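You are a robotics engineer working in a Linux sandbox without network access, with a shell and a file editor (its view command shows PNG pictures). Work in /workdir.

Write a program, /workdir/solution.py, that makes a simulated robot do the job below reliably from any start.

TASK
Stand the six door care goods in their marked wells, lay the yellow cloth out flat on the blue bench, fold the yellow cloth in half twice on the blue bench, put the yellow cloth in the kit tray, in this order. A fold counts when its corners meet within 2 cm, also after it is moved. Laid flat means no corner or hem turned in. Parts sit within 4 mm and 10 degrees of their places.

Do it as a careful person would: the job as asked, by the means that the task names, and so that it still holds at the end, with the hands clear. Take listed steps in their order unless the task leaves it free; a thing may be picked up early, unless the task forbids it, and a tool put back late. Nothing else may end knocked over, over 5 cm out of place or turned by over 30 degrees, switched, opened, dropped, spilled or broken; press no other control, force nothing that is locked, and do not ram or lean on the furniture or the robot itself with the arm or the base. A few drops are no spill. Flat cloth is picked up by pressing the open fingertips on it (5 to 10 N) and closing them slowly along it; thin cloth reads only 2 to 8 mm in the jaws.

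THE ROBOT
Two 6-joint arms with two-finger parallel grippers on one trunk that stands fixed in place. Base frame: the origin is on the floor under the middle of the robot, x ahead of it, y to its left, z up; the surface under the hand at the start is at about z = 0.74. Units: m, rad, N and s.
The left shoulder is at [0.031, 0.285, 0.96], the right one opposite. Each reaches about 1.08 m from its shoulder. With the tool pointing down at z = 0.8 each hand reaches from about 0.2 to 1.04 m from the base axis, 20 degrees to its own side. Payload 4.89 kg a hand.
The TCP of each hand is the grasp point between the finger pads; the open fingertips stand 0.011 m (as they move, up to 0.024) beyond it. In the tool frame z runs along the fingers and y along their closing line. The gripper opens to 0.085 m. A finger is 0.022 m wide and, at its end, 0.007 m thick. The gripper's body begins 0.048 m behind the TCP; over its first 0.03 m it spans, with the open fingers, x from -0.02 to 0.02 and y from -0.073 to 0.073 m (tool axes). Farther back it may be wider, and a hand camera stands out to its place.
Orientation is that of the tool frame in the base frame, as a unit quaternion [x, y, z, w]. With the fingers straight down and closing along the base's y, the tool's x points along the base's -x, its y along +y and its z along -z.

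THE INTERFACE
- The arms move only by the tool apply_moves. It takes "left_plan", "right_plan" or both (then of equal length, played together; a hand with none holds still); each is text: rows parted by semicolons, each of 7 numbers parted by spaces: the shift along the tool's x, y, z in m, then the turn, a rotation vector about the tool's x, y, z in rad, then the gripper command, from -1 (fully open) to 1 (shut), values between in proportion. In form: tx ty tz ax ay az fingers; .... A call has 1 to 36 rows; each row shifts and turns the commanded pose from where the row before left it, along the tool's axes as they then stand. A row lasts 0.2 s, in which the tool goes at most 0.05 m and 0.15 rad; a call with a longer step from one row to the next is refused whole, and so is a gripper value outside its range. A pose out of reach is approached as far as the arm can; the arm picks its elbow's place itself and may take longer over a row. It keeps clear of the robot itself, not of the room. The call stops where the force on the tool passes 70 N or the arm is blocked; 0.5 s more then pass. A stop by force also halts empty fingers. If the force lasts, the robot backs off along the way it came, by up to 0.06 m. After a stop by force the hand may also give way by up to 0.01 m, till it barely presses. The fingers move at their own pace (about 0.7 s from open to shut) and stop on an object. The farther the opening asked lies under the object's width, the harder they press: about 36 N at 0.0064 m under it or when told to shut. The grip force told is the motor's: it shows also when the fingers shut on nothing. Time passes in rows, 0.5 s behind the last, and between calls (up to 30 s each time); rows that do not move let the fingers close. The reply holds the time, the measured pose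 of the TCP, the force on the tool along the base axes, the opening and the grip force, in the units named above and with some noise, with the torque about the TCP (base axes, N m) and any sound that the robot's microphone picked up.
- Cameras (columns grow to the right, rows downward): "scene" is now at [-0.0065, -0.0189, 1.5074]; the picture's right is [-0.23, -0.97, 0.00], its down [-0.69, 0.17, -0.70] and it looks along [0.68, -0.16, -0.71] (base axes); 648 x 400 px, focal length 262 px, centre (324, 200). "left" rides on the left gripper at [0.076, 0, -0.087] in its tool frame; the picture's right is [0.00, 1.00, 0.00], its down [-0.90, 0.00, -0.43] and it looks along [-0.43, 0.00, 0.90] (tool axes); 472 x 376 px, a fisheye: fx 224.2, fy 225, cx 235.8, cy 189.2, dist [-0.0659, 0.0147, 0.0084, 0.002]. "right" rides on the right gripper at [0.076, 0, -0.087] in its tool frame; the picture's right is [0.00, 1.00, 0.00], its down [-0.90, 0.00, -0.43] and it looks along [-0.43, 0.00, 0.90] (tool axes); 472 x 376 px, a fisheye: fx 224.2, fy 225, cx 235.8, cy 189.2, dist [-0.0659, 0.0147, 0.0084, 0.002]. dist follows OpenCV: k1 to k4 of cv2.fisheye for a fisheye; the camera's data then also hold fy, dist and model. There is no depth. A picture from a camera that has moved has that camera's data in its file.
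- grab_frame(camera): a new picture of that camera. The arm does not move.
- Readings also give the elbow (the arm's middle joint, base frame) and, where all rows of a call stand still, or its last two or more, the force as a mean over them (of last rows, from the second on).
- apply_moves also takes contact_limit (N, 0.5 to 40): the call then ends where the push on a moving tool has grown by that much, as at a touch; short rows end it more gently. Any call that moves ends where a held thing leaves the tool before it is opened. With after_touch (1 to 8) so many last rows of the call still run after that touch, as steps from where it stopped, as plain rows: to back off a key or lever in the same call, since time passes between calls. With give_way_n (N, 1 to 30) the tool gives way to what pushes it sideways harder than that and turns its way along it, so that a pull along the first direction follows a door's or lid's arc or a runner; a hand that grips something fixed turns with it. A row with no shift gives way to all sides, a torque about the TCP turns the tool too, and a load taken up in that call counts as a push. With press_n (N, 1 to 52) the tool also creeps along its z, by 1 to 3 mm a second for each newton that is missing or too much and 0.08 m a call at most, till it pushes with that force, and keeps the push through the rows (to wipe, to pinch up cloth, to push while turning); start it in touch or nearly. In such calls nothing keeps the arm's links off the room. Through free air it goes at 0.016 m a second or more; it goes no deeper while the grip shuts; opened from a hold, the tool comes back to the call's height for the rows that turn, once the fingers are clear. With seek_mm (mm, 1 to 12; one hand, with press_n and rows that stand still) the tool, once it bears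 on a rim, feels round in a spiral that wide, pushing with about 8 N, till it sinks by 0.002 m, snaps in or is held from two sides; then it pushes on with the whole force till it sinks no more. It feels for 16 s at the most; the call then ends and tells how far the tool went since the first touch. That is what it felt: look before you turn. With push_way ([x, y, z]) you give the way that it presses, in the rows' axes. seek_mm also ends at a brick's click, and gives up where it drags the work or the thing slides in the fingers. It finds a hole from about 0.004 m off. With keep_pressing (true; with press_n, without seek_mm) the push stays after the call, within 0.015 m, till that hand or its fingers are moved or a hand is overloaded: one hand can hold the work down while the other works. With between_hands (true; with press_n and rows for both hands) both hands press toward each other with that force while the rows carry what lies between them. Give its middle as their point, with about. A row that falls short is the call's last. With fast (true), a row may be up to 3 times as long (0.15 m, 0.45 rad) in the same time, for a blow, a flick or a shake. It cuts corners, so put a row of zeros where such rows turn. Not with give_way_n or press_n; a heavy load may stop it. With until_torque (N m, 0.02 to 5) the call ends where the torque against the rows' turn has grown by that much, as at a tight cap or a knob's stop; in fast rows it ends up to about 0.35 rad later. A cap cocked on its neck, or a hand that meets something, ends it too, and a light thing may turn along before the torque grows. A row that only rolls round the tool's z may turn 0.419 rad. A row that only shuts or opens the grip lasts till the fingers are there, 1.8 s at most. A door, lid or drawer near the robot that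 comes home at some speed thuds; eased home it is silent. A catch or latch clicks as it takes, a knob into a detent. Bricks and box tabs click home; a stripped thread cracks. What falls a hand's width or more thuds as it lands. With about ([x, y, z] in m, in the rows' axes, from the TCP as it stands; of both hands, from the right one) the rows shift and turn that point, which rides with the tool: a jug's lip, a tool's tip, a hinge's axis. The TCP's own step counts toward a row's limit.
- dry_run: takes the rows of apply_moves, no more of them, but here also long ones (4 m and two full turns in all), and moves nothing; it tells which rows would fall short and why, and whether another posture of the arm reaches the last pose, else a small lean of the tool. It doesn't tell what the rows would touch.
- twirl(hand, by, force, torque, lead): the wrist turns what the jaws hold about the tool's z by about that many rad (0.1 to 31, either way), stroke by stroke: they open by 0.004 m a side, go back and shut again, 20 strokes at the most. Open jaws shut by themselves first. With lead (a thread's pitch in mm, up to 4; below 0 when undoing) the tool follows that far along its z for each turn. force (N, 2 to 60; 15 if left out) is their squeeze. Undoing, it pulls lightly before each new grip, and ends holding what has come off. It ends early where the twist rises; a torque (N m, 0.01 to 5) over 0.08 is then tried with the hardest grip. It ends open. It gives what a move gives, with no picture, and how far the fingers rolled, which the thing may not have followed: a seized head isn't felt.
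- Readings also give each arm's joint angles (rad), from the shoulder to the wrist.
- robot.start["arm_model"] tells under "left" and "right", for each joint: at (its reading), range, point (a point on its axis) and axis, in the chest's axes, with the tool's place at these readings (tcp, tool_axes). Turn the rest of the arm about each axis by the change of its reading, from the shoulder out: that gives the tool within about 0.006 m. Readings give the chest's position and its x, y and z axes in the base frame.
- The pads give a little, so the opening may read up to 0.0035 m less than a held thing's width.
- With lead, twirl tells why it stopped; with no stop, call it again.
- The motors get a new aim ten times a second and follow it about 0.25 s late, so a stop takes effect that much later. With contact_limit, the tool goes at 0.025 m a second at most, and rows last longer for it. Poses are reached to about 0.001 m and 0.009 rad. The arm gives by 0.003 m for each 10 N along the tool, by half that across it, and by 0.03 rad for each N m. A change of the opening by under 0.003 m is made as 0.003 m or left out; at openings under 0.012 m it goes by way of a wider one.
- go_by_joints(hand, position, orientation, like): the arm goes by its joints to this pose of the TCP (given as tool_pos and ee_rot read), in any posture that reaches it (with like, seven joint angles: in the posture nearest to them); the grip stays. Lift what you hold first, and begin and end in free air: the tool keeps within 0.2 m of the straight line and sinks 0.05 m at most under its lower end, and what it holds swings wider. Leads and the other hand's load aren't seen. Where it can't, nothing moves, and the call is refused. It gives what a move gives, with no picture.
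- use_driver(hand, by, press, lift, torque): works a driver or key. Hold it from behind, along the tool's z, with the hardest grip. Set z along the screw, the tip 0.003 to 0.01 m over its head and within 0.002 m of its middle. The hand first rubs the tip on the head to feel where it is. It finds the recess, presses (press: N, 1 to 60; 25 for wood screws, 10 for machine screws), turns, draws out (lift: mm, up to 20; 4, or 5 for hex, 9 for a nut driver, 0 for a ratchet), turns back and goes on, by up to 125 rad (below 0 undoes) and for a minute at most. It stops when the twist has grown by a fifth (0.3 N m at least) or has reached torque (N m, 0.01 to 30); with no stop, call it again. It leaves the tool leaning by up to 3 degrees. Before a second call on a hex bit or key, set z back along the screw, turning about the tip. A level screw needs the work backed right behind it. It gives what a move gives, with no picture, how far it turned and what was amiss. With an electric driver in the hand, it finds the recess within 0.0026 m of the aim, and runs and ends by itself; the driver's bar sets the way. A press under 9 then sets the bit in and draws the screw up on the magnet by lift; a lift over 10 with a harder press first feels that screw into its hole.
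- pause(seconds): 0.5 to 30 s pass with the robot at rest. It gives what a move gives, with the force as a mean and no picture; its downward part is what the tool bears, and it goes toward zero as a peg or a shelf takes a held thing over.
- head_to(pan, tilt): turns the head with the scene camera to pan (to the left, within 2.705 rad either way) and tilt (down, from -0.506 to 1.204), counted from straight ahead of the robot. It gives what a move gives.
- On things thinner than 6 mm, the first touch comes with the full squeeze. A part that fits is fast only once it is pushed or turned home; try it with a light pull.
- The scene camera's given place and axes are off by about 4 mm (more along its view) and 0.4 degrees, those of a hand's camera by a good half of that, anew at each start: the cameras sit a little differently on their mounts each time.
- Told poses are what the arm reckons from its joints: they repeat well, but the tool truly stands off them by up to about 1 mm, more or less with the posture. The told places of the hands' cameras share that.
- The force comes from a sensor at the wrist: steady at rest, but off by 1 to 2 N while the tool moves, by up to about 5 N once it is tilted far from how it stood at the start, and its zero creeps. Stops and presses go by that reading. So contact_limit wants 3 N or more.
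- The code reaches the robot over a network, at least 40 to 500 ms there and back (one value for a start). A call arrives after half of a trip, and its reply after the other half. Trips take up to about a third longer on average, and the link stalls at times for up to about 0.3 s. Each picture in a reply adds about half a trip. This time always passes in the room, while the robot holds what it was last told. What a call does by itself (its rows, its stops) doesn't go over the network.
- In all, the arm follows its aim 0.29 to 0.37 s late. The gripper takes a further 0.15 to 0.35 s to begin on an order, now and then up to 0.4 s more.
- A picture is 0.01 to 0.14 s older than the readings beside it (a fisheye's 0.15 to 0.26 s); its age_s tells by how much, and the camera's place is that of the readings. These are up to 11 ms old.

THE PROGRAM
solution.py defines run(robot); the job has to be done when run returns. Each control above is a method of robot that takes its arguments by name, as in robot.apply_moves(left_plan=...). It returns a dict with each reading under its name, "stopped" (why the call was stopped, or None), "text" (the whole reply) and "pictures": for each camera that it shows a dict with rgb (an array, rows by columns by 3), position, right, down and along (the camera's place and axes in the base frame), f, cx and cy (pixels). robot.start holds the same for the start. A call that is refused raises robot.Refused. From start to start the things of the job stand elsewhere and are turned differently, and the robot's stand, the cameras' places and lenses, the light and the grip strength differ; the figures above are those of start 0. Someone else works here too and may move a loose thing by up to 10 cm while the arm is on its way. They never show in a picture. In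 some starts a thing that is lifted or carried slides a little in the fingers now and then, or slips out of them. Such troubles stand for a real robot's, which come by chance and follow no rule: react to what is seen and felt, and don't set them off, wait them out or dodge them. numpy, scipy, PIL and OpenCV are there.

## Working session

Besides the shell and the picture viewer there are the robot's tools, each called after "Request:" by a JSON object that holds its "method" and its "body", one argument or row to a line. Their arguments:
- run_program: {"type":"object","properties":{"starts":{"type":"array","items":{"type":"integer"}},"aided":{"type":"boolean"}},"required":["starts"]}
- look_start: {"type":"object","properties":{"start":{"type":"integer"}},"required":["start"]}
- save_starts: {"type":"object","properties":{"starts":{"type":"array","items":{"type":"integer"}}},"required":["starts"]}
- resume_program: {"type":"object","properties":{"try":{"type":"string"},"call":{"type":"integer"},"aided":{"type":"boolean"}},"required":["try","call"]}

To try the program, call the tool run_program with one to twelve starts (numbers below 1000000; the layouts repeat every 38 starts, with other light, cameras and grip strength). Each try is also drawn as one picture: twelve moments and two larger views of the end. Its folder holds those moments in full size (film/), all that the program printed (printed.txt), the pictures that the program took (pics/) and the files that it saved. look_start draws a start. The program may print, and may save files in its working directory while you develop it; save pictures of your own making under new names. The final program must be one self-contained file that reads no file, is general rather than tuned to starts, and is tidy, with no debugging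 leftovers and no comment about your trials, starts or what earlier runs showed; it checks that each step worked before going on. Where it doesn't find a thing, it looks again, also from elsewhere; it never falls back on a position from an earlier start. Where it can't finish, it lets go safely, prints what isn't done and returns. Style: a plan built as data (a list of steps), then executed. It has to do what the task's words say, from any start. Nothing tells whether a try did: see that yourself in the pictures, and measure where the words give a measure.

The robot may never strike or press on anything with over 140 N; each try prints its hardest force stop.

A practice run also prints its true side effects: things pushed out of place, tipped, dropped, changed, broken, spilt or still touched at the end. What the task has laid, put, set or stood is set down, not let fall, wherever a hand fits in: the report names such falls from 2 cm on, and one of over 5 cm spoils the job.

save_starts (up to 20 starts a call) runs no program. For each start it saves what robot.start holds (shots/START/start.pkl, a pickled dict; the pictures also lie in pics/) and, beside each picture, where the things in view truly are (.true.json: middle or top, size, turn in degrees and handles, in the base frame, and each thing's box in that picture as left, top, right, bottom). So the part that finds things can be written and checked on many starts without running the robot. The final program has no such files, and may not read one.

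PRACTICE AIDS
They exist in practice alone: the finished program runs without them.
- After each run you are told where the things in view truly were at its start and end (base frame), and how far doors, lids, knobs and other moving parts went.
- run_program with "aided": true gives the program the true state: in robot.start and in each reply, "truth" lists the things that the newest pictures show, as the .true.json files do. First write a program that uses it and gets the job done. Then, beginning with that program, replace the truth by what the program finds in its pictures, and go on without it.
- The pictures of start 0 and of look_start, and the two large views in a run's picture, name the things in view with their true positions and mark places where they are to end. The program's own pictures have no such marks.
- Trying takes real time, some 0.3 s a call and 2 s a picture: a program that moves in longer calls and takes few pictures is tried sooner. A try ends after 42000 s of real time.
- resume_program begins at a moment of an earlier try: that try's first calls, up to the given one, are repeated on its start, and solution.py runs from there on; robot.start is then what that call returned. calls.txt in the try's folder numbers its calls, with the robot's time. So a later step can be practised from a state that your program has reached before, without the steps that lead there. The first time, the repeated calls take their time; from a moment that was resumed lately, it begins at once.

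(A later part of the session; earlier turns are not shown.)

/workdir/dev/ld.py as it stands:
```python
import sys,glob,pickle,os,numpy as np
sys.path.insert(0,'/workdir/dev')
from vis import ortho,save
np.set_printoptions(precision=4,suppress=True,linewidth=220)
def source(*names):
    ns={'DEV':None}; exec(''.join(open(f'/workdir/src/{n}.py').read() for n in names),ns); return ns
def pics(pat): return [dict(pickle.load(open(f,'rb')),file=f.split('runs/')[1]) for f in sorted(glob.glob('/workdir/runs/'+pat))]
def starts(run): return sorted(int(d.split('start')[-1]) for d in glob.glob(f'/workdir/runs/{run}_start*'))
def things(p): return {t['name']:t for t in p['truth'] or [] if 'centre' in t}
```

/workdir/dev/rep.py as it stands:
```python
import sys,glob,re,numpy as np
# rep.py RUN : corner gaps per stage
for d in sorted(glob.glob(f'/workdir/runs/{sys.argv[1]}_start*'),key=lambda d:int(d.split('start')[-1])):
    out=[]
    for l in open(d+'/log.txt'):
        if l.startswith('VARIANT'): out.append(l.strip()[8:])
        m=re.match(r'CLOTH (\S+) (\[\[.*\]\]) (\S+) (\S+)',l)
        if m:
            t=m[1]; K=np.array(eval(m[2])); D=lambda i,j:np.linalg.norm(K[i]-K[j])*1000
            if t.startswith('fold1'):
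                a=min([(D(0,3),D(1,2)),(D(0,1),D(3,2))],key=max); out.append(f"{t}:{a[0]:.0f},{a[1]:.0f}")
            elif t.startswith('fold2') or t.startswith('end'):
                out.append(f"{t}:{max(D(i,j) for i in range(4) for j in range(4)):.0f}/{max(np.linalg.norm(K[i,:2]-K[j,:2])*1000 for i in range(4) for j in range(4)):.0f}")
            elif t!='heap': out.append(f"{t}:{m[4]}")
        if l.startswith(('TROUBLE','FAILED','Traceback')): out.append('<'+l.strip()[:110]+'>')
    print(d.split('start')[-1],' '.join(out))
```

```bash
cd /workdir && ls -l --time-style=+%H:%M runs/024_start*/log.txt runs/024_start7/d001* runs/024_start7/d*final* | awk '{print $6,$7}'; for s in 0 7 5; do echo "-- $s"; awk '/== gturn/{f=1} f' runs/024_start$s/log.txt | grep -v "^CLOTH" | awk '/BITE/{g=1} g' | head -17 | cut -c1-330; done
```

```text
22:52 runs/024_start0/log.txt
22:58 runs/024_start1/log.txt
22:58 runs/024_start16/log.txt
22:53 runs/024_start17/log.txt
23:00 runs/024_start18/log.txt
22:51 runs/024_start21/log.txt
22:55 runs/024_start23/log.txt
22:52 runs/024_start28/log.txt
22:54 runs/024_start3/log.txt
22:54 runs/024_start33/log.txt
22:50 runs/024_start5/log.txt
22:24 runs/024_start7/d001_wells_right.pkl
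23:02 runs/024_start7/d076_final_scene.pkl
23:02 runs/024_start7/log.txt
-- 0
BITE 0.011859412086189224 0.5868594120861892
  t=672.4 l [0.6706 0.0421 0.941 ] e1.7 w=0.0019 g=35.8 F=[-0.9, 0.4, 0.0] r [ 0.6698 -0.224   0.9412] e0.5 w=0.0019 g=36.4 F=[0.7, 0.4, -0.4]   (14s)
  t=677.0 l [0.6102 0.0337 0.9417] e0.3 w=0.0019 g=36.1 F=[0.8, 0.0, -0.8] r [0.8739 0.0352 0.9414] e2.0 w=0.0019 g=35.9 F=[-0.8, 0.0, -0.3]   (23s)
  t=680.4 l [ 0.6101 -0.1199  0.7777] e0.4 w=0.0019 g=35.7 F=[0.6, -0.2, -0.5] r [ 0.8756 -0.1196  0.7781] e0.7 w=0.0019 g=35.3 F=[-1.0, 0.8, -0.6]   (20s)
  t=682.2 l [ 0.6101 -0.1197  0.7776] e0.2 w=0.0141 g=0.1 F=[0.5, -0.4, -0.6] r [ 0.8756 -0.1195  0.7781] e0.1 w=0.0141 g=0.1 F=[-0.8, 1.2, -0.6]   (8s)
  t=683.8 l [ 0.5798 -0.1191  0.7832] e0.5 w=0.0141 g=0.1 F=[1.7, -0.7, -0.6] r [ 0.9042 -0.1196  0.7828] e1.2 w=0.0141 g=0.1 F=[-0.8, 0.1, -0.6]   (6s)
  t=685.2 l [ 0.5793 -0.1404  0.8145] e2.2 w=0.0141 g=0.0 F=[1.3, 0.2, -1.4] r [ 0.9052 -0.1423  0.8159] e1.1 w=0.0141 g=0.0 F=[-0.3, 0.7, -0.7]   (2s)
  t=687.2 l [ 0.5793 -0.1403  0.8145] e0.1 w=0.0400 g=0.2 F=[1.4, 0.2, -1.1] r [ 0.9052 -0.1421  0.8158] e0.2 w=0.0400 g=0.0 F=[-0.7, 0.6, -0.3]   (2s)
  t=688.2 l [ 0.5796 -0.1403  0.8208] e43.7 w=0.0400 g=0.2 F=[1.5, -0.6, -1.2] r [ 0.9051 -0.1421  0.8228] e43.0 w=0.0400 g=0.0 F=[-0.6, 0.8, -0.7]  {'left hand out of reach, approached as far as the arm can': 'row 1 (row 1: the arm would meet the other arm; short by 0.019 m and 0.0 rad)', 'right hand out of reach, approached as
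turn the cloth lengthwise: a hand fell short of its aim
== lengthwise
  t=690.0 l [ 0.5797 -0.1403  0.8208] e0.1 w=0.0480 g=0.1 F=[1.6, -0.8, -0.9] r [ 0.9052 -0.1421  0.8229] e0.1 w=0.0480 g=0.2 F=[-0.6, 0.7, -1.0]   (2s)
  t=691.0 l [ 0.5801 -0.1437  0.8252] e44.5 w=0.0480 g=0.0 F=[0.8, 0.1, -1.2] r [ 0.9053 -0.151   0.8365] e33.8 w=0.0480 g=0.1 F=[-0.9, 0.6, -1.1]  {'left hand out of reach, approached as far as the arm can': 'row 1 (row 1: the arm would meet the other arm; short by 0.012 m and 0.0 rad)'} (1s)
turn the cloth lengthwise: a hand fell short of its aim
== lengthwise
  t=692.8 l [ 0.5801 -0.1436  0.8252] e0.1 w=0.0560 g=0.1 F=[1.1, 0.0, -1.2] r [ 0.9053 -0.1508  0.8367] e0.3 w=0.0560 g=0.0 F=[-0.7, 0.4, -1.1]   (2s)
  t=694.0 l [ 0.5795 -0.1545  0.8414] e30.5 w=0.0560 g=0.1 F=[0.8, -0.2, -1.3] r [ 0.905  -0.1698  0.865 ] e15.9 w=0.0560 g=0.0 F=[0.1, 0.7, -1.3]  {'left hand out of reach, approached as far as the arm can': 'row 2 (row 2: the arm would meet the other arm; short by 0.012 m and 0.0 rad)'} (1s)
-- 7
BITE 0.011859412086189224 0.5868594120861892
  t=783.5 l [0.6695 0.038  0.9423] e1.7 w=0.0020 g=31.2 F=[-0.7, 0.3, 0.0] r [ 0.6694 -0.2294  0.9422] e0.7 w=0.0020 g=31.1 F=[0.8, -0.6, 0.3]   (18s)
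  t=788.3 l [0.6096 0.0332 0.941 ] e0.8 w=0.0020 g=30.8 F=[0.0, 0.6, -0.3] r [0.8751 0.0346 0.9403] e1.7 w=0.0020 g=31.4 F=[0.9, -0.9, -0.8]   (29s)
  t=791.6 l [ 0.6103 -0.1191  0.777 ] e1.0 w=0.0020 g=31.5 F=[-0.6, 0.7, -0.5] r [ 0.8761 -0.1202  0.7782] e1.0 w=0.0020 g=31.2 F=[0.9, -1.0, -0.5]   (19s)
  t=793.6 l [ 0.6103 -0.1189  0.7772] e0.3 w=0.0140 g=0.0 F=[-0.4, 1.0, -0.1] r [ 0.876  -0.1197  0.7782] e0.5 w=0.0140 g=0.0 F=[1.0, -0.9, -0.8]   (10s)
  t=795.4 l [ 0.5801 -0.1194  0.7841] e0.5 w=0.0140 g=0.0 F=[-0.6, 0.6, -0.2] r [ 0.9048 -0.1195  0.783 ] e0.9 w=0.0140 g=0.1 F=[1.2, -1.1, -0.8]   (8s)
  t=796.7 l [ 0.5798 -0.1357  0.807 ] e11.9 w=0.0140 g=0.1 F=[-0.6, 0.9, -0.1] r [ 0.9052 -0.1419  0.8165] e0.6 w=0.0140 g=0.1 F=[1.4, -0.8, -1.1]  {'left hand out of reach, approached as far as the arm can': 'row 2 (row 2: the arm would meet the other arm; short by 0.011 m and 0.0 rad)'} (2s)
  t=798.9 l [ 0.5799 -0.1357  0.8071] e0.1 w=0.0400 g=0.0 F=[-0.6, 0.8, -0.2] r [ 0.9052 -0.1419  0.8166] e0.1 w=0.0400 g=0.0 F=[1.7, -0.9, -1.0]   (2s)
  t=800.2 l [ 0.5799 -0.1356  0.8429] e14.2 w=0.0400 g=0.0 F=[-0.8, 0.6, -0.6] r [ 0.9051 -0.1418  0.8663] e0.3 w=0.0400 g=0.0 F=[1.4, -1.2, -1.2]  {'left hand out of reach, approached as far as the arm can': 'row 2 (row 2: the arm would meet the other arm; short by 0.014 m and 0.0 rad)'} (2s)
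  t=804.6 l [0.6801 0.0721 0.9418] e0.7 w=0.0400 g=0.0 F=[-0.6, -0.1, -0.1] r [ 0.6803 -0.2537  0.9414] e1.0 w=0.0400 g=0.1 F=[0.4, 0.6, 0.0]   (5s)
== fold1t
  t=810.1 l [0.6008 0.1795 0.9602] e1.0 w=0.0487 g=0.0 F=[-0.5, 0.0, -0.3] r [ 0.6608 -0.0902  1.0306] e1.0 w=0.0829 g=0.1 F=[-0.1, 0.8, -0.6]   (6s)
OUTLINE area 0.515 len [0.2959 0.1477 0.2934 0.1478] blunt [0.002  0.0022 0.0025 0.0025] waves [0.001  0.003  0.001  0.0014] corners [[0.596, 0.021], [0.892, 0.021], [0.892, -0.126], [0.599, -0.127]]
== fold
== gf2
  t=814.7 l [0.6299 0.0087 0.7929] e0.7 w=0.0000 g=22.5 F=[0.2, -0.3, 0.5] r [ 0.6313 -0.1124  0.7939] e1.8 w=0.0000 g=25.1 F=[0.4, 0.1, -0.3]   (4s)
  t=816.3 l [0.6311 0.0084 0.7661] e1.1 w=0.0000 g=23.3 F=[0.0, -0.1, -0.4] r [ 0.6325 -0.1139  0.7673] e1.9 w=0.0000 g=25.1 F=[-0.2, 0.4, 5.9]   (5s)
-- 5
BITE 0.011859412086189224 0.5868594120861892
  t=705.5 l [0.6697 0.0373 0.9419] e0.7 w=0.0019 g=39.9 F=[-0.4, -0.1, -0.6] r [ 0.6696 -0.2246  0.9412] e0.6 w=0.0019 g=40.0 F=[-0.8, -1.8, -0.9]   (16s)
  t=710.1 l [0.609  0.0341 0.9408] e1.4 w=0.0019 g=39.8 F=[0.5, -0.1, -0.2] r [0.8736 0.0329 0.9428] e1.5 w=0.0019 g=39.1 F=[-0.6, -0.5, 0.0]   (23s)
  t=713.2 l [ 0.6107 -0.1197  0.7778] e0.7 w=0.0019 g=39.7 F=[0.4, 0.0, 0.3] r [ 0.8726 -0.1197  0.7774] e0.6 w=0.0019 g=39.8 F=[-0.5, -0.7, -0.1]   (17s)
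  t=715.0 l [ 0.6108 -0.1197  0.7778] e0.1 w=0.0139 g=0.1 F=[0.2, 0.0, 0.4] r [ 0.8736 -0.1196  0.7772] e1.0 w=0.0139 g=0.0 F=[-0.8, -0.6, 0.0]   (8s)
  t=716.6 l [ 0.5797 -0.1188  0.7836] e0.7 w=0.0139 g=0.0 F=[0.2, -0.3, -0.1] r [ 0.9021 -0.1196  0.784 ] e1.0 w=0.0139 g=0.0 F=[-1.2, -0.6, 0.2]   (6s)
  t=718.0 l [ 0.5797 -0.1405  0.8151] e1.8 w=0.0139 g=0.1 F=[0.6, 0.3, -0.5] r [ 0.9024 -0.1423  0.817 ] e0.2 w=0.0139 g=0.2 F=[-0.7, -0.5, -0.3]   (2s)
  t=719.9 l [ 0.5798 -0.1404  0.815 ] e0.2 w=0.0400 g=0.1 F=[0.7, 0.1, -0.7] r [ 0.9024 -0.1421  0.8171] e0.2 w=0.0400 g=0.1 F=[-0.5, -0.6, -0.1]   (2s)
  t=720.9 l [ 0.5797 -0.1405  0.8197] e45.3 w=0.0400 g=0.0 F=[0.6, -0.6, -0.1] r [ 0.9025 -0.142   0.824 ] e43.1 w=0.0400 g=0.0 F=[-0.6, -0.8, 0.1]  {'left hand out of reach, approached as far as the arm can': 'row 1 (row 1: the arm would meet the other arm; short by 0.02 m and 0.0 rad)', 'right hand out of reach, approached as 
turn the cloth lengthwise: a hand fell short of its aim
== lengthwise
  t=722.6 l [ 0.5797 -0.1405  0.8196] e0.1 w=0.0480 g=0.2 F=[0.8, -0.4, -0.3] r [ 0.9026 -0.142   0.824 ] e0.1 w=0.0480 g=0.2 F=[-0.7, -0.7, 0.0]   (2s)
  t=723.6 l [ 0.5795 -0.1435  0.8235] e45.1 w=0.0480 g=0.0 F=[0.4, -0.2, -0.4] r [ 0.9025 -0.1516  0.8374] e33.5 w=0.0480 g=0.1 F=[-0.7, -0.5, -0.2]  {'left hand out of reach, approached as far as the arm can': 'row 1 (row 1: the arm would meet the other arm; short by 0.012 m and 0.0 rad)'} (1s)
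turn the cloth lengthwise: a hand fell short of its aim
== lengthwise
  t=725.4 l [ 0.5795 -0.1434  0.8235] e0.1 w=0.0561 g=0.0 F=[0.2, -0.1, -0.4] r [ 0.9026 -0.1514  0.8376] e0.3 w=0.0561 g=0.1 F=[-0.3, -0.5, -0.2]   (2s)
  t=726.5 l [ 0.5792 -0.1546  0.84  ] e30.1 w=0.0561 g=0.0 F=[0.3, -0.1, -0.7] r [ 0.9028 -0.17    0.8651] e16.8 w=0.0561 g=0.0 F=[-0.6, -0.6, 0.0]  {'left hand out of reach, approached as far as the arm can': 'row 2 (row 2: the arm would meet the other arm; short by 0.012 m and 0.0 rad)'} (2s)
```

```bash
cd /workdir && python dev/miss.py 024 | tail -7; grep -h "^REFOUND" runs/024_start*/log.txt | sed 's/.size.*.yaw/ yaw/' | cut -c1-200; python dev/rep.py 024 | sed 's/\(wells\|goods\|ref\|good\|red\|white\|beige\|brown\|door\|green\|room\|standup\|back\|gdrag\|gbit\):[0-9.]* //g' | cut -c1-260; echo; python dev/drag.py 024 g,gf1,gturn,gf2,gstow | cut -c1-200
```

```text
well [ 0.5    -1.5583] foot [-0.0458 -0.8389  0.0181] miss [ 0.5458 -0.7194] [1.1018 0.541 ]
white 12 well [ 0.47 -1.6 ] foot [-0.17 -1.18  0.03] tries [1. 5. 3. 1. 1. 3. 3. 3. 1. 1. 1. 1.]
beige 12 well [ 0.66 -1.61] foot [-0.07 -0.77 -0.01] tries [1. 1. 3. 1. 1. 3. 3. 1. 1. 1. 1. 1.]
red 12 well [ 0.5  -1.55] foot [-0.04 -0.8  -0.07] tries [3. 1. 1. 1. 1. 1. 3. 1. 1. 1. 1. 1.]
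brown 12 well [ 0.37 -1.41] foot [-0.03 -0.92  0.  ] tries [1. 3. 3. 1. 1. 1. 2. 1. 1. 1. 1. 1.]
door 12 well [ 0.43 -1.62] foot [-0.02 -0.93  0.2 ] tries [3. 1. 3. 1. 1. 1. 3. 1. 1. 1. 1. 1.]
green 12 well [ 0.56 -1.56] foot [ 0.06 -0.43 -0.04] tries [1. 1. 3. 1. 1. 1. 3. 1. 1. 1. 1. 1.]
REFOUND [0.6462 0.1052 0.7805] [0. 0. 1.] 0.6781249046325684 {'name': 'door oil bottle', 'centre': [0.647, 0.105, 0.78],  yaw': 152.0, 'tilt': 0, 'foot_top_z': [0.74, 0.821]}
REFOUND [ 0.7484 -0.3025  0.7635] [0. 0. 1.] 0.6779391288757324 {'name': 'green wax tin', 'centre': [0.749, -0.303, 0.763],  yaw': 72.0, 'tilt': 0, 'foot_top_z': [0.746, 0.781]}
REFOUND [0.6969 0.1744 0.7805] [0. 0. 1.] 0.6886122345924377 {'name': 'door oil bottle', 'centre': [0.698, 0.175, 0.78],  yaw': 117.0, 'tilt': 0, 'foot_top_z': [0.74, 0.821]}
REFOUND [0.6803 0.3923 0.7575] [0. 0. 1.] 0.6879323601722718 {'name': 'green wax tin', 'centre': [0.682, 0.393, 0.757],  yaw': 144.0, 'tilt': 0, 'foot_top_z': [0.74, 0.775]}
REFOUND [ 0.7343 -0.1707  0.7735] [0. 0. 1.] 0.4998225808143616 {'name': 'white wax stick', 'centre': [0.735, -0.171, 0.773],  yaw': -61.0, 'tilt': 0, 'foot_top_z': [0.746, 0.801]}
REFOUND [0.6873 0.5207 0.7675] [0. 0. 1.] 0.9236449837684632 {'name': 'red wax stick', 'centre': [0.688, 0.52, 0.767],  yaw': -97.0, 'tilt': 0, 'foot_top_z': [0.74, 0.795]}
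REFOUND [0.7833 0.1038 0.755 ] [-0.2474  0.9689  0.    ] 0.596914851665497 {'name': 'door oil bottle', 'centre': [0.785, 0.104, 0.755],  yaw': -165.0, 'tilt': 90, 'foot_top_z': [0.735, 0.775]}
REFOUND [0.6295 0.0553 0.7675] [0. 0. 1.] 0.8425089478492738 {'name': 'brown wax stick', 'centre': [0.63, 0.056, 0.767],  yaw': 11.0, 'tilt': 0, 'foot_top_z': [0.74, 0.795]}
REFOUND [0.6219 0.2818 0.7575] [0. 0. 1.] 0.6311552047729493 {'name': 'green wax tin', 'centre': [0.624, 0.281, 0.757],  yaw': -1.0, 'tilt': 0, 'foot_top_z': [0.74, 0.775]}
REFOUND [0.6397 0.096  0.7675] [0. 0. 1.] 0.9017578005790712 {'name': 'red wax stick', 'centre': [0.641, 0.096, 0.767],  yaw': -136.0, 'tilt': 0, 'foot_top_z': [0.74, 0.795]}
REFOUND [0.6226 0.029  0.7575] [0. 0. 1.] 0.5946812510490418 {'name': 'green wax tin', 'centre': [0.622, 0.031, 0.757],  yaw': -17.0, 'tilt': 0, 'foot_top_z': [0.74, 0.775]}
REFOUND [ 0.7127 -0.2742  0.7735] [0. 0. 1.] 0.8986687779426576 {'name': 'red wax stick', 'centre': [0.712, -0.272, 0.773],  yaw': 28.0, 'tilt': 0, 'foot_top_z': [0.746, 0.801]}
REFOUND [ 0.6294 -0.0318  0.7675] [0. 0. 1.] 0.9675195336341857 {'name': 'red wax stick', 'centre': [0.629, -0.032, 0.767],  yaw': 46.0, 'tilt': 0, 'foot_top_z': [0.74, 0.795]}
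REFOUND [0.6081 0.0879 0.749 ] [-0.8384  0.5451  0.    ] 0.818680500984192 {'name': 'beige wax stick', 'centre': [0.608, 0.087, 0.749],  yaw': 58.0, 'tilt': 90, 'foot_top_z': [0.737, 0.761]}
0 spread:0.27 g:0.27 r:0.6 r:1.0 gf1:0.52 gf1:0.52 fold1:7,4 final:0.5
1 spread:0.24 g:0.24 r:0.57 r:0.86 r:0.69 spread:0.69 spread:0.69 r:0.98 gf1:0.56 gf1:0.56 fold1:11,6 final:0.52
3 spread:0.3 g:0.3 r:0.57 r:1.0 gf1:0.54 gf1:0.54 fold1:4,6 final:0.52
5 spread:0.3 g:0.3 r:0.72 r:0.99 gf1:0.56 gf1:0.56 fold1:6,7 final:0.52
7 spread:0.33 g:0.33 r:0.71 r:0.98 gf1:0.55 gf1:0.55 fold1:5,8 fold1t:7,10 gf2:0.27 gf2:0.27 fold2:10/10 end:19/16 final:0.26
16 spread:0.28 g:0.28 r:0.52 r:0.87 r:0.72 spread:0.72 spread:0.72 r:1.0 gf1:0.53 gf1:0.53 fold1:1,2 final:0.53
17 spread:0.28 g:0.28 r:0.76 r:0.99 gf1:0.53 gf1:0.53 fold1:2,6 final:0.51
18 spread:0.29 g:0.29 r:0.55 r:0.86 spread:0.86 spread:0.86 spread:0.82 spread:0.82 spread:0.82 spread:0.82 r:0.77 r:0.99 gf1:0.52 gf1:0.52 fold1:4,1 final:0.51
21 spread:0.32 g:0.32 r:0.8 r:0.99 gf1:0.53 gf1:0.53 fold1:4,3 final:0.52
23 spread:0.3 g:0.3 r:0.49 r:0.99 gf1:0.54 gf1:0.54 fold1:3,7 final:0.52
28 spread:0.27 g:0.27 r:0.69 r:0.99 gf1:0.53 gf1:0.53 fold1:6,3 final:0.52
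33 spread:0.29 g:0.29 r:0.54 r:0.94 r:1.0 gf1:0.52 gf1:0.52 fold1:1,2 final:0.51

  0 g     meas [175.  71.] true  187/10    90/1   | move [-193. -112.] | drag  -13/2    -13/-14 | bit  -12/15   -21/19 
  0 gf1   meas [ 7. 19.] true   10/1     22/4   | move [-27. -39.] | drag  -13/-10  -15/-7  | bit  -14/15   -14/16 
  0 gturn meas [10.  9.] true   12/1      9/2     10/2     10/1   | move [-28. -27.] | drag  -15/-4   -17/-5   -15/-8   -14/-9  | bit  -13/15   -15/16   -15/17   -15/16 
  1 g     meas [117.  51.] true  122/1     84/2   | move [-131.  -93.] | drag  -11/-3   -13/0   | bit  -11/14   -12/12 
  1 g     meas [ 87. 106.] true   97/1    108/1   | move [-117. -124.] | drag  -17/-8   -15/-4  | bit  -16/17   -13/15 
  1 gf1   meas [22. 10.] true   24/3     18/10  | move [-38. -32.] | drag  -10/-10  -15/8   | bit   -5/11   -10/14 
  1 gturn meas [1. 7.] true   15/8      7/1     11/5      8/1   | move [-26. -26.] | drag  -14/0    -15/-11  -15/4    -17/-5  | bit  -11/14   -16/16   -13/15   -15/15 
  3 g     meas [ 56. 113.] true   73/1    130/1   | move [ -93. -141.] | drag  -18/-7   -14/-8  | bit  -15/16   -14/16 
  3 gf1   meas [10. 10.] true   14/1     16/8   | move [-31. -28.] | drag  -12/-11  -14/3   | bit  -14/15    -7/13 
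  3 gturn meas [8. 5.] true    8/1      8/2     11/2      6/1   | move [-27. -24.] | drag  -15/-9   -16/-8   -13/1    -15/-9  | bit  -15/16   -15/16   -10/14   -15/16 
  5 g     meas [111.  77.] true  115/3     79/1   | move [-129.  -93.] | drag  -16/0    -13/-2  | bit  -13/16    -9/13 
  5 gf1   meas [15. 11.] true   17/1     14/1   | move [-34. -30.] | drag   -8/-11  -13/-10 | bit  -12/15   -12/15 
  5 gturn meas [8. 8.] true    9/1     11/2     10/4      7/1   | move [-26. -25.] | drag  -15/-8   -14/-6   -15/-4   -14/-9  | bit  -14/15   -13/15   -12/16   -15/16 
  7 g     meas [100.  79.] true  106/1     85/1   | move [-123. -103.] | drag  -17/-4   -15/-8  | bit  -13/16   -14/16 
  7 gf1   meas [12.  7.] true   13/1     11/1   | move [-30. -26.] | drag   -7/-13  -14/-4  | bit   -6/13   -11/13 
  7 gturn meas [6. 6.] true    8/1     12/3      9/2      5/1   | move [-24. -24.] | drag  -15/-7   -13/-4   -16/-2   -16/-11 | bit  -14/16   -11/15   -13/15   -16/16 
  7 gf2   meas [6. 9.] true    9/3      7/1   | move [-25. -27.] | drag  -17/-2   -17/-6  | bit  -15/15   -16/15 
  7 gstow meas [ 8. 11.] true   13/1     11/1     13/3     11/2   | move [-36. -34.] | drag  -18/-9   -20/-9   -19/-4   -20/-8  | bit  -18/15   -20/17   -18/17   -19/17 
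 16 g     meas [109.  79.] true  113/1     95/3   | move [-132. -120.] | drag  -17/-10  -25/-6  | bit  -17/16   -21/19 
 16 g     meas [ 85. 117.] true   88/1    117/1   | move [-112. -135.] | drag  -17/-13  -17/-6  | bit  -18/17   -16/17 
 16 gf1   meas [26. 14.] true   29/1     17/1   | move [-45. -35.] | drag  -16/-4   -17/-2  | bit  -14/15   -12/15 
 16 gturn meas [10.  9.] true   11/1     10/1     10/2      9/1   | move [-29. -27.] | drag  -15/-7   -17/-8   -16/-6   -16/-8  | bit  -14/15   -16/17   -14/16   -15/16 
 17 g     meas [72. 64.] true   77/4     67/1   | move [-93. -79.] | drag  -16/0    -11/0   | bit  -13/14    -7/12 
 17 gf1   meas [12.  7.] true   16/6     13/7   | move [-31. -26.] | drag  -11/-11  -14/-2  | bit   -7/11   -10/13 
 17 gturn meas [7. 7.] true    9/1      9/3     10/2      6/1   | move [-26. -25.] | drag  -14/-7   -16/-8   -16/-2   -16/-9  | bit  -13/15   -15/16   -13/15   -16/16 
 18 g     meas [73. 94.] true   84/1     99/2   | move [-104. -125.] | drag  -18/-7   -22/-11 | bit  -17/16   -18/18 
 18 g     meas [ 85. 103.] true   85/1    105/1   | move [-101. -118.] | drag  -14/-6   -14/-3  | bit  -12/14   -12/14 
 18 gf1   meas [14. 13.] true   16/7     16/2   | move [-34. -35.] | drag  -17/6    -19/-1  | bit  -13/15   -15/15 
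 18 gturn meas [11. 10.] true    9/1     12/2     10/2     10/1   | move [-30. -29.] | drag  -18/-8   -16/-5   -19/-1   -16/-8  | bit  -17/18   -14/17   -15/17   -15/16 
 21 g     meas [68. 63.] true   70/1     66/1   | move [-89. -78.] | drag  -18/-5   -12/-4  | bit  -15/16   -10/15 
 21 gf1   meas [20. 12.] true   19/1     12/2   | move [-40. -31.] | drag  -13/-13  -18/-2  | bit  -17/17   -16/17 
 21 gturn meas [20.  9.] true   20/1     16/1      6/2      5/1   | move [-39. -28.] | drag  -16/-10  -18/-11  -21/-2   -16/-12 | bit  -16/16   -20/18   -18/17   -18/16 
 23 g     meas [108.  96.] true  105/1     92/1   | move [-122. -113.] | drag  -17/2    -17/-8  | bit  -13/14   -16/15 
 23 gf1   meas [9. 8.] true   13/1     12/1   | move [-28. -26.] | drag  -15/-1   -13/-1  | bit   -9/13   -10/13 
 23 gturn meas [8. 8.] true    8/1      8/2     11/2      8/1   | move [-26. -26.] | drag  -16/-6   -17/-3   -15/-1   -16/-8  | bit  -14/15   -14/16   -12/14   -15/15 
 28 g     meas [ 63. 104.] true   69/1    114/1   | move [ -92. -129.] | drag  -19/-12  -11/-12 | bit  -20/19   -16/17 
 28 gf1   meas [24. 14.] true   23/1     15/4   | move [-45. -33.] | drag  -15/-13  -18/-2  | bit  -18/17   -15/16 
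 28 gturn meas [21.  9.] true   22/1     18/1      8/2      7/1   | move [-39. -27.] | drag  -16/-8   -19/-9   -18/-2   -16/-9  | bit  -16/16   -19/18   -15/17   -16/17 
 33 g     meas [132. 102.] true  106/1   | move [-161. -127.] | drag  -15/-11 | bit  -16/16 
 33 g     meas [26. 12.] true   26/1     16/9   | move [-42. -28.] | drag  -16/-4   -13/3   | bit  -13/15    -7/12 
 33 gf1   meas [18. 12.] true   22/2     10/1   | move [-37. -32.] | drag  -15/0    -18/-11 | bit  -10/14   -18/18 
 33 gturn meas [ 9. 20.] true    9/1      9/2     18/1     17/2   | move [-28. -37.] | drag  -15/-7   -18/-2   -18/-7   -19/-7  | bit  -15/15   -15/15   -16/15   -18/17 
```

```bash
cd /workdir && wc -l src/*.py dev/debug.py && cat build.sh && ls
```

```text
   89 src/a_view.py
  110 src/b_rig.py
  237 src/c_find.py
  356 src/d_goods.py
  394 src/e_cloth.py
   54 src/f_plan.py
   75 dev/debug.py
 1315 total
#!/bin/sh
# dev build: ./build.sh [extra files]
cat src/a_view.py src/b_rig.py src/c_find.py src/d_goods.py src/e_cloth.py src/f_plan.py dev/debug.py "$@" > solution.py
python -m py_compile solution.py
__pycache__
build.sh
dev
pics
runs
shots
solution.py
src
start0
summ.py
```

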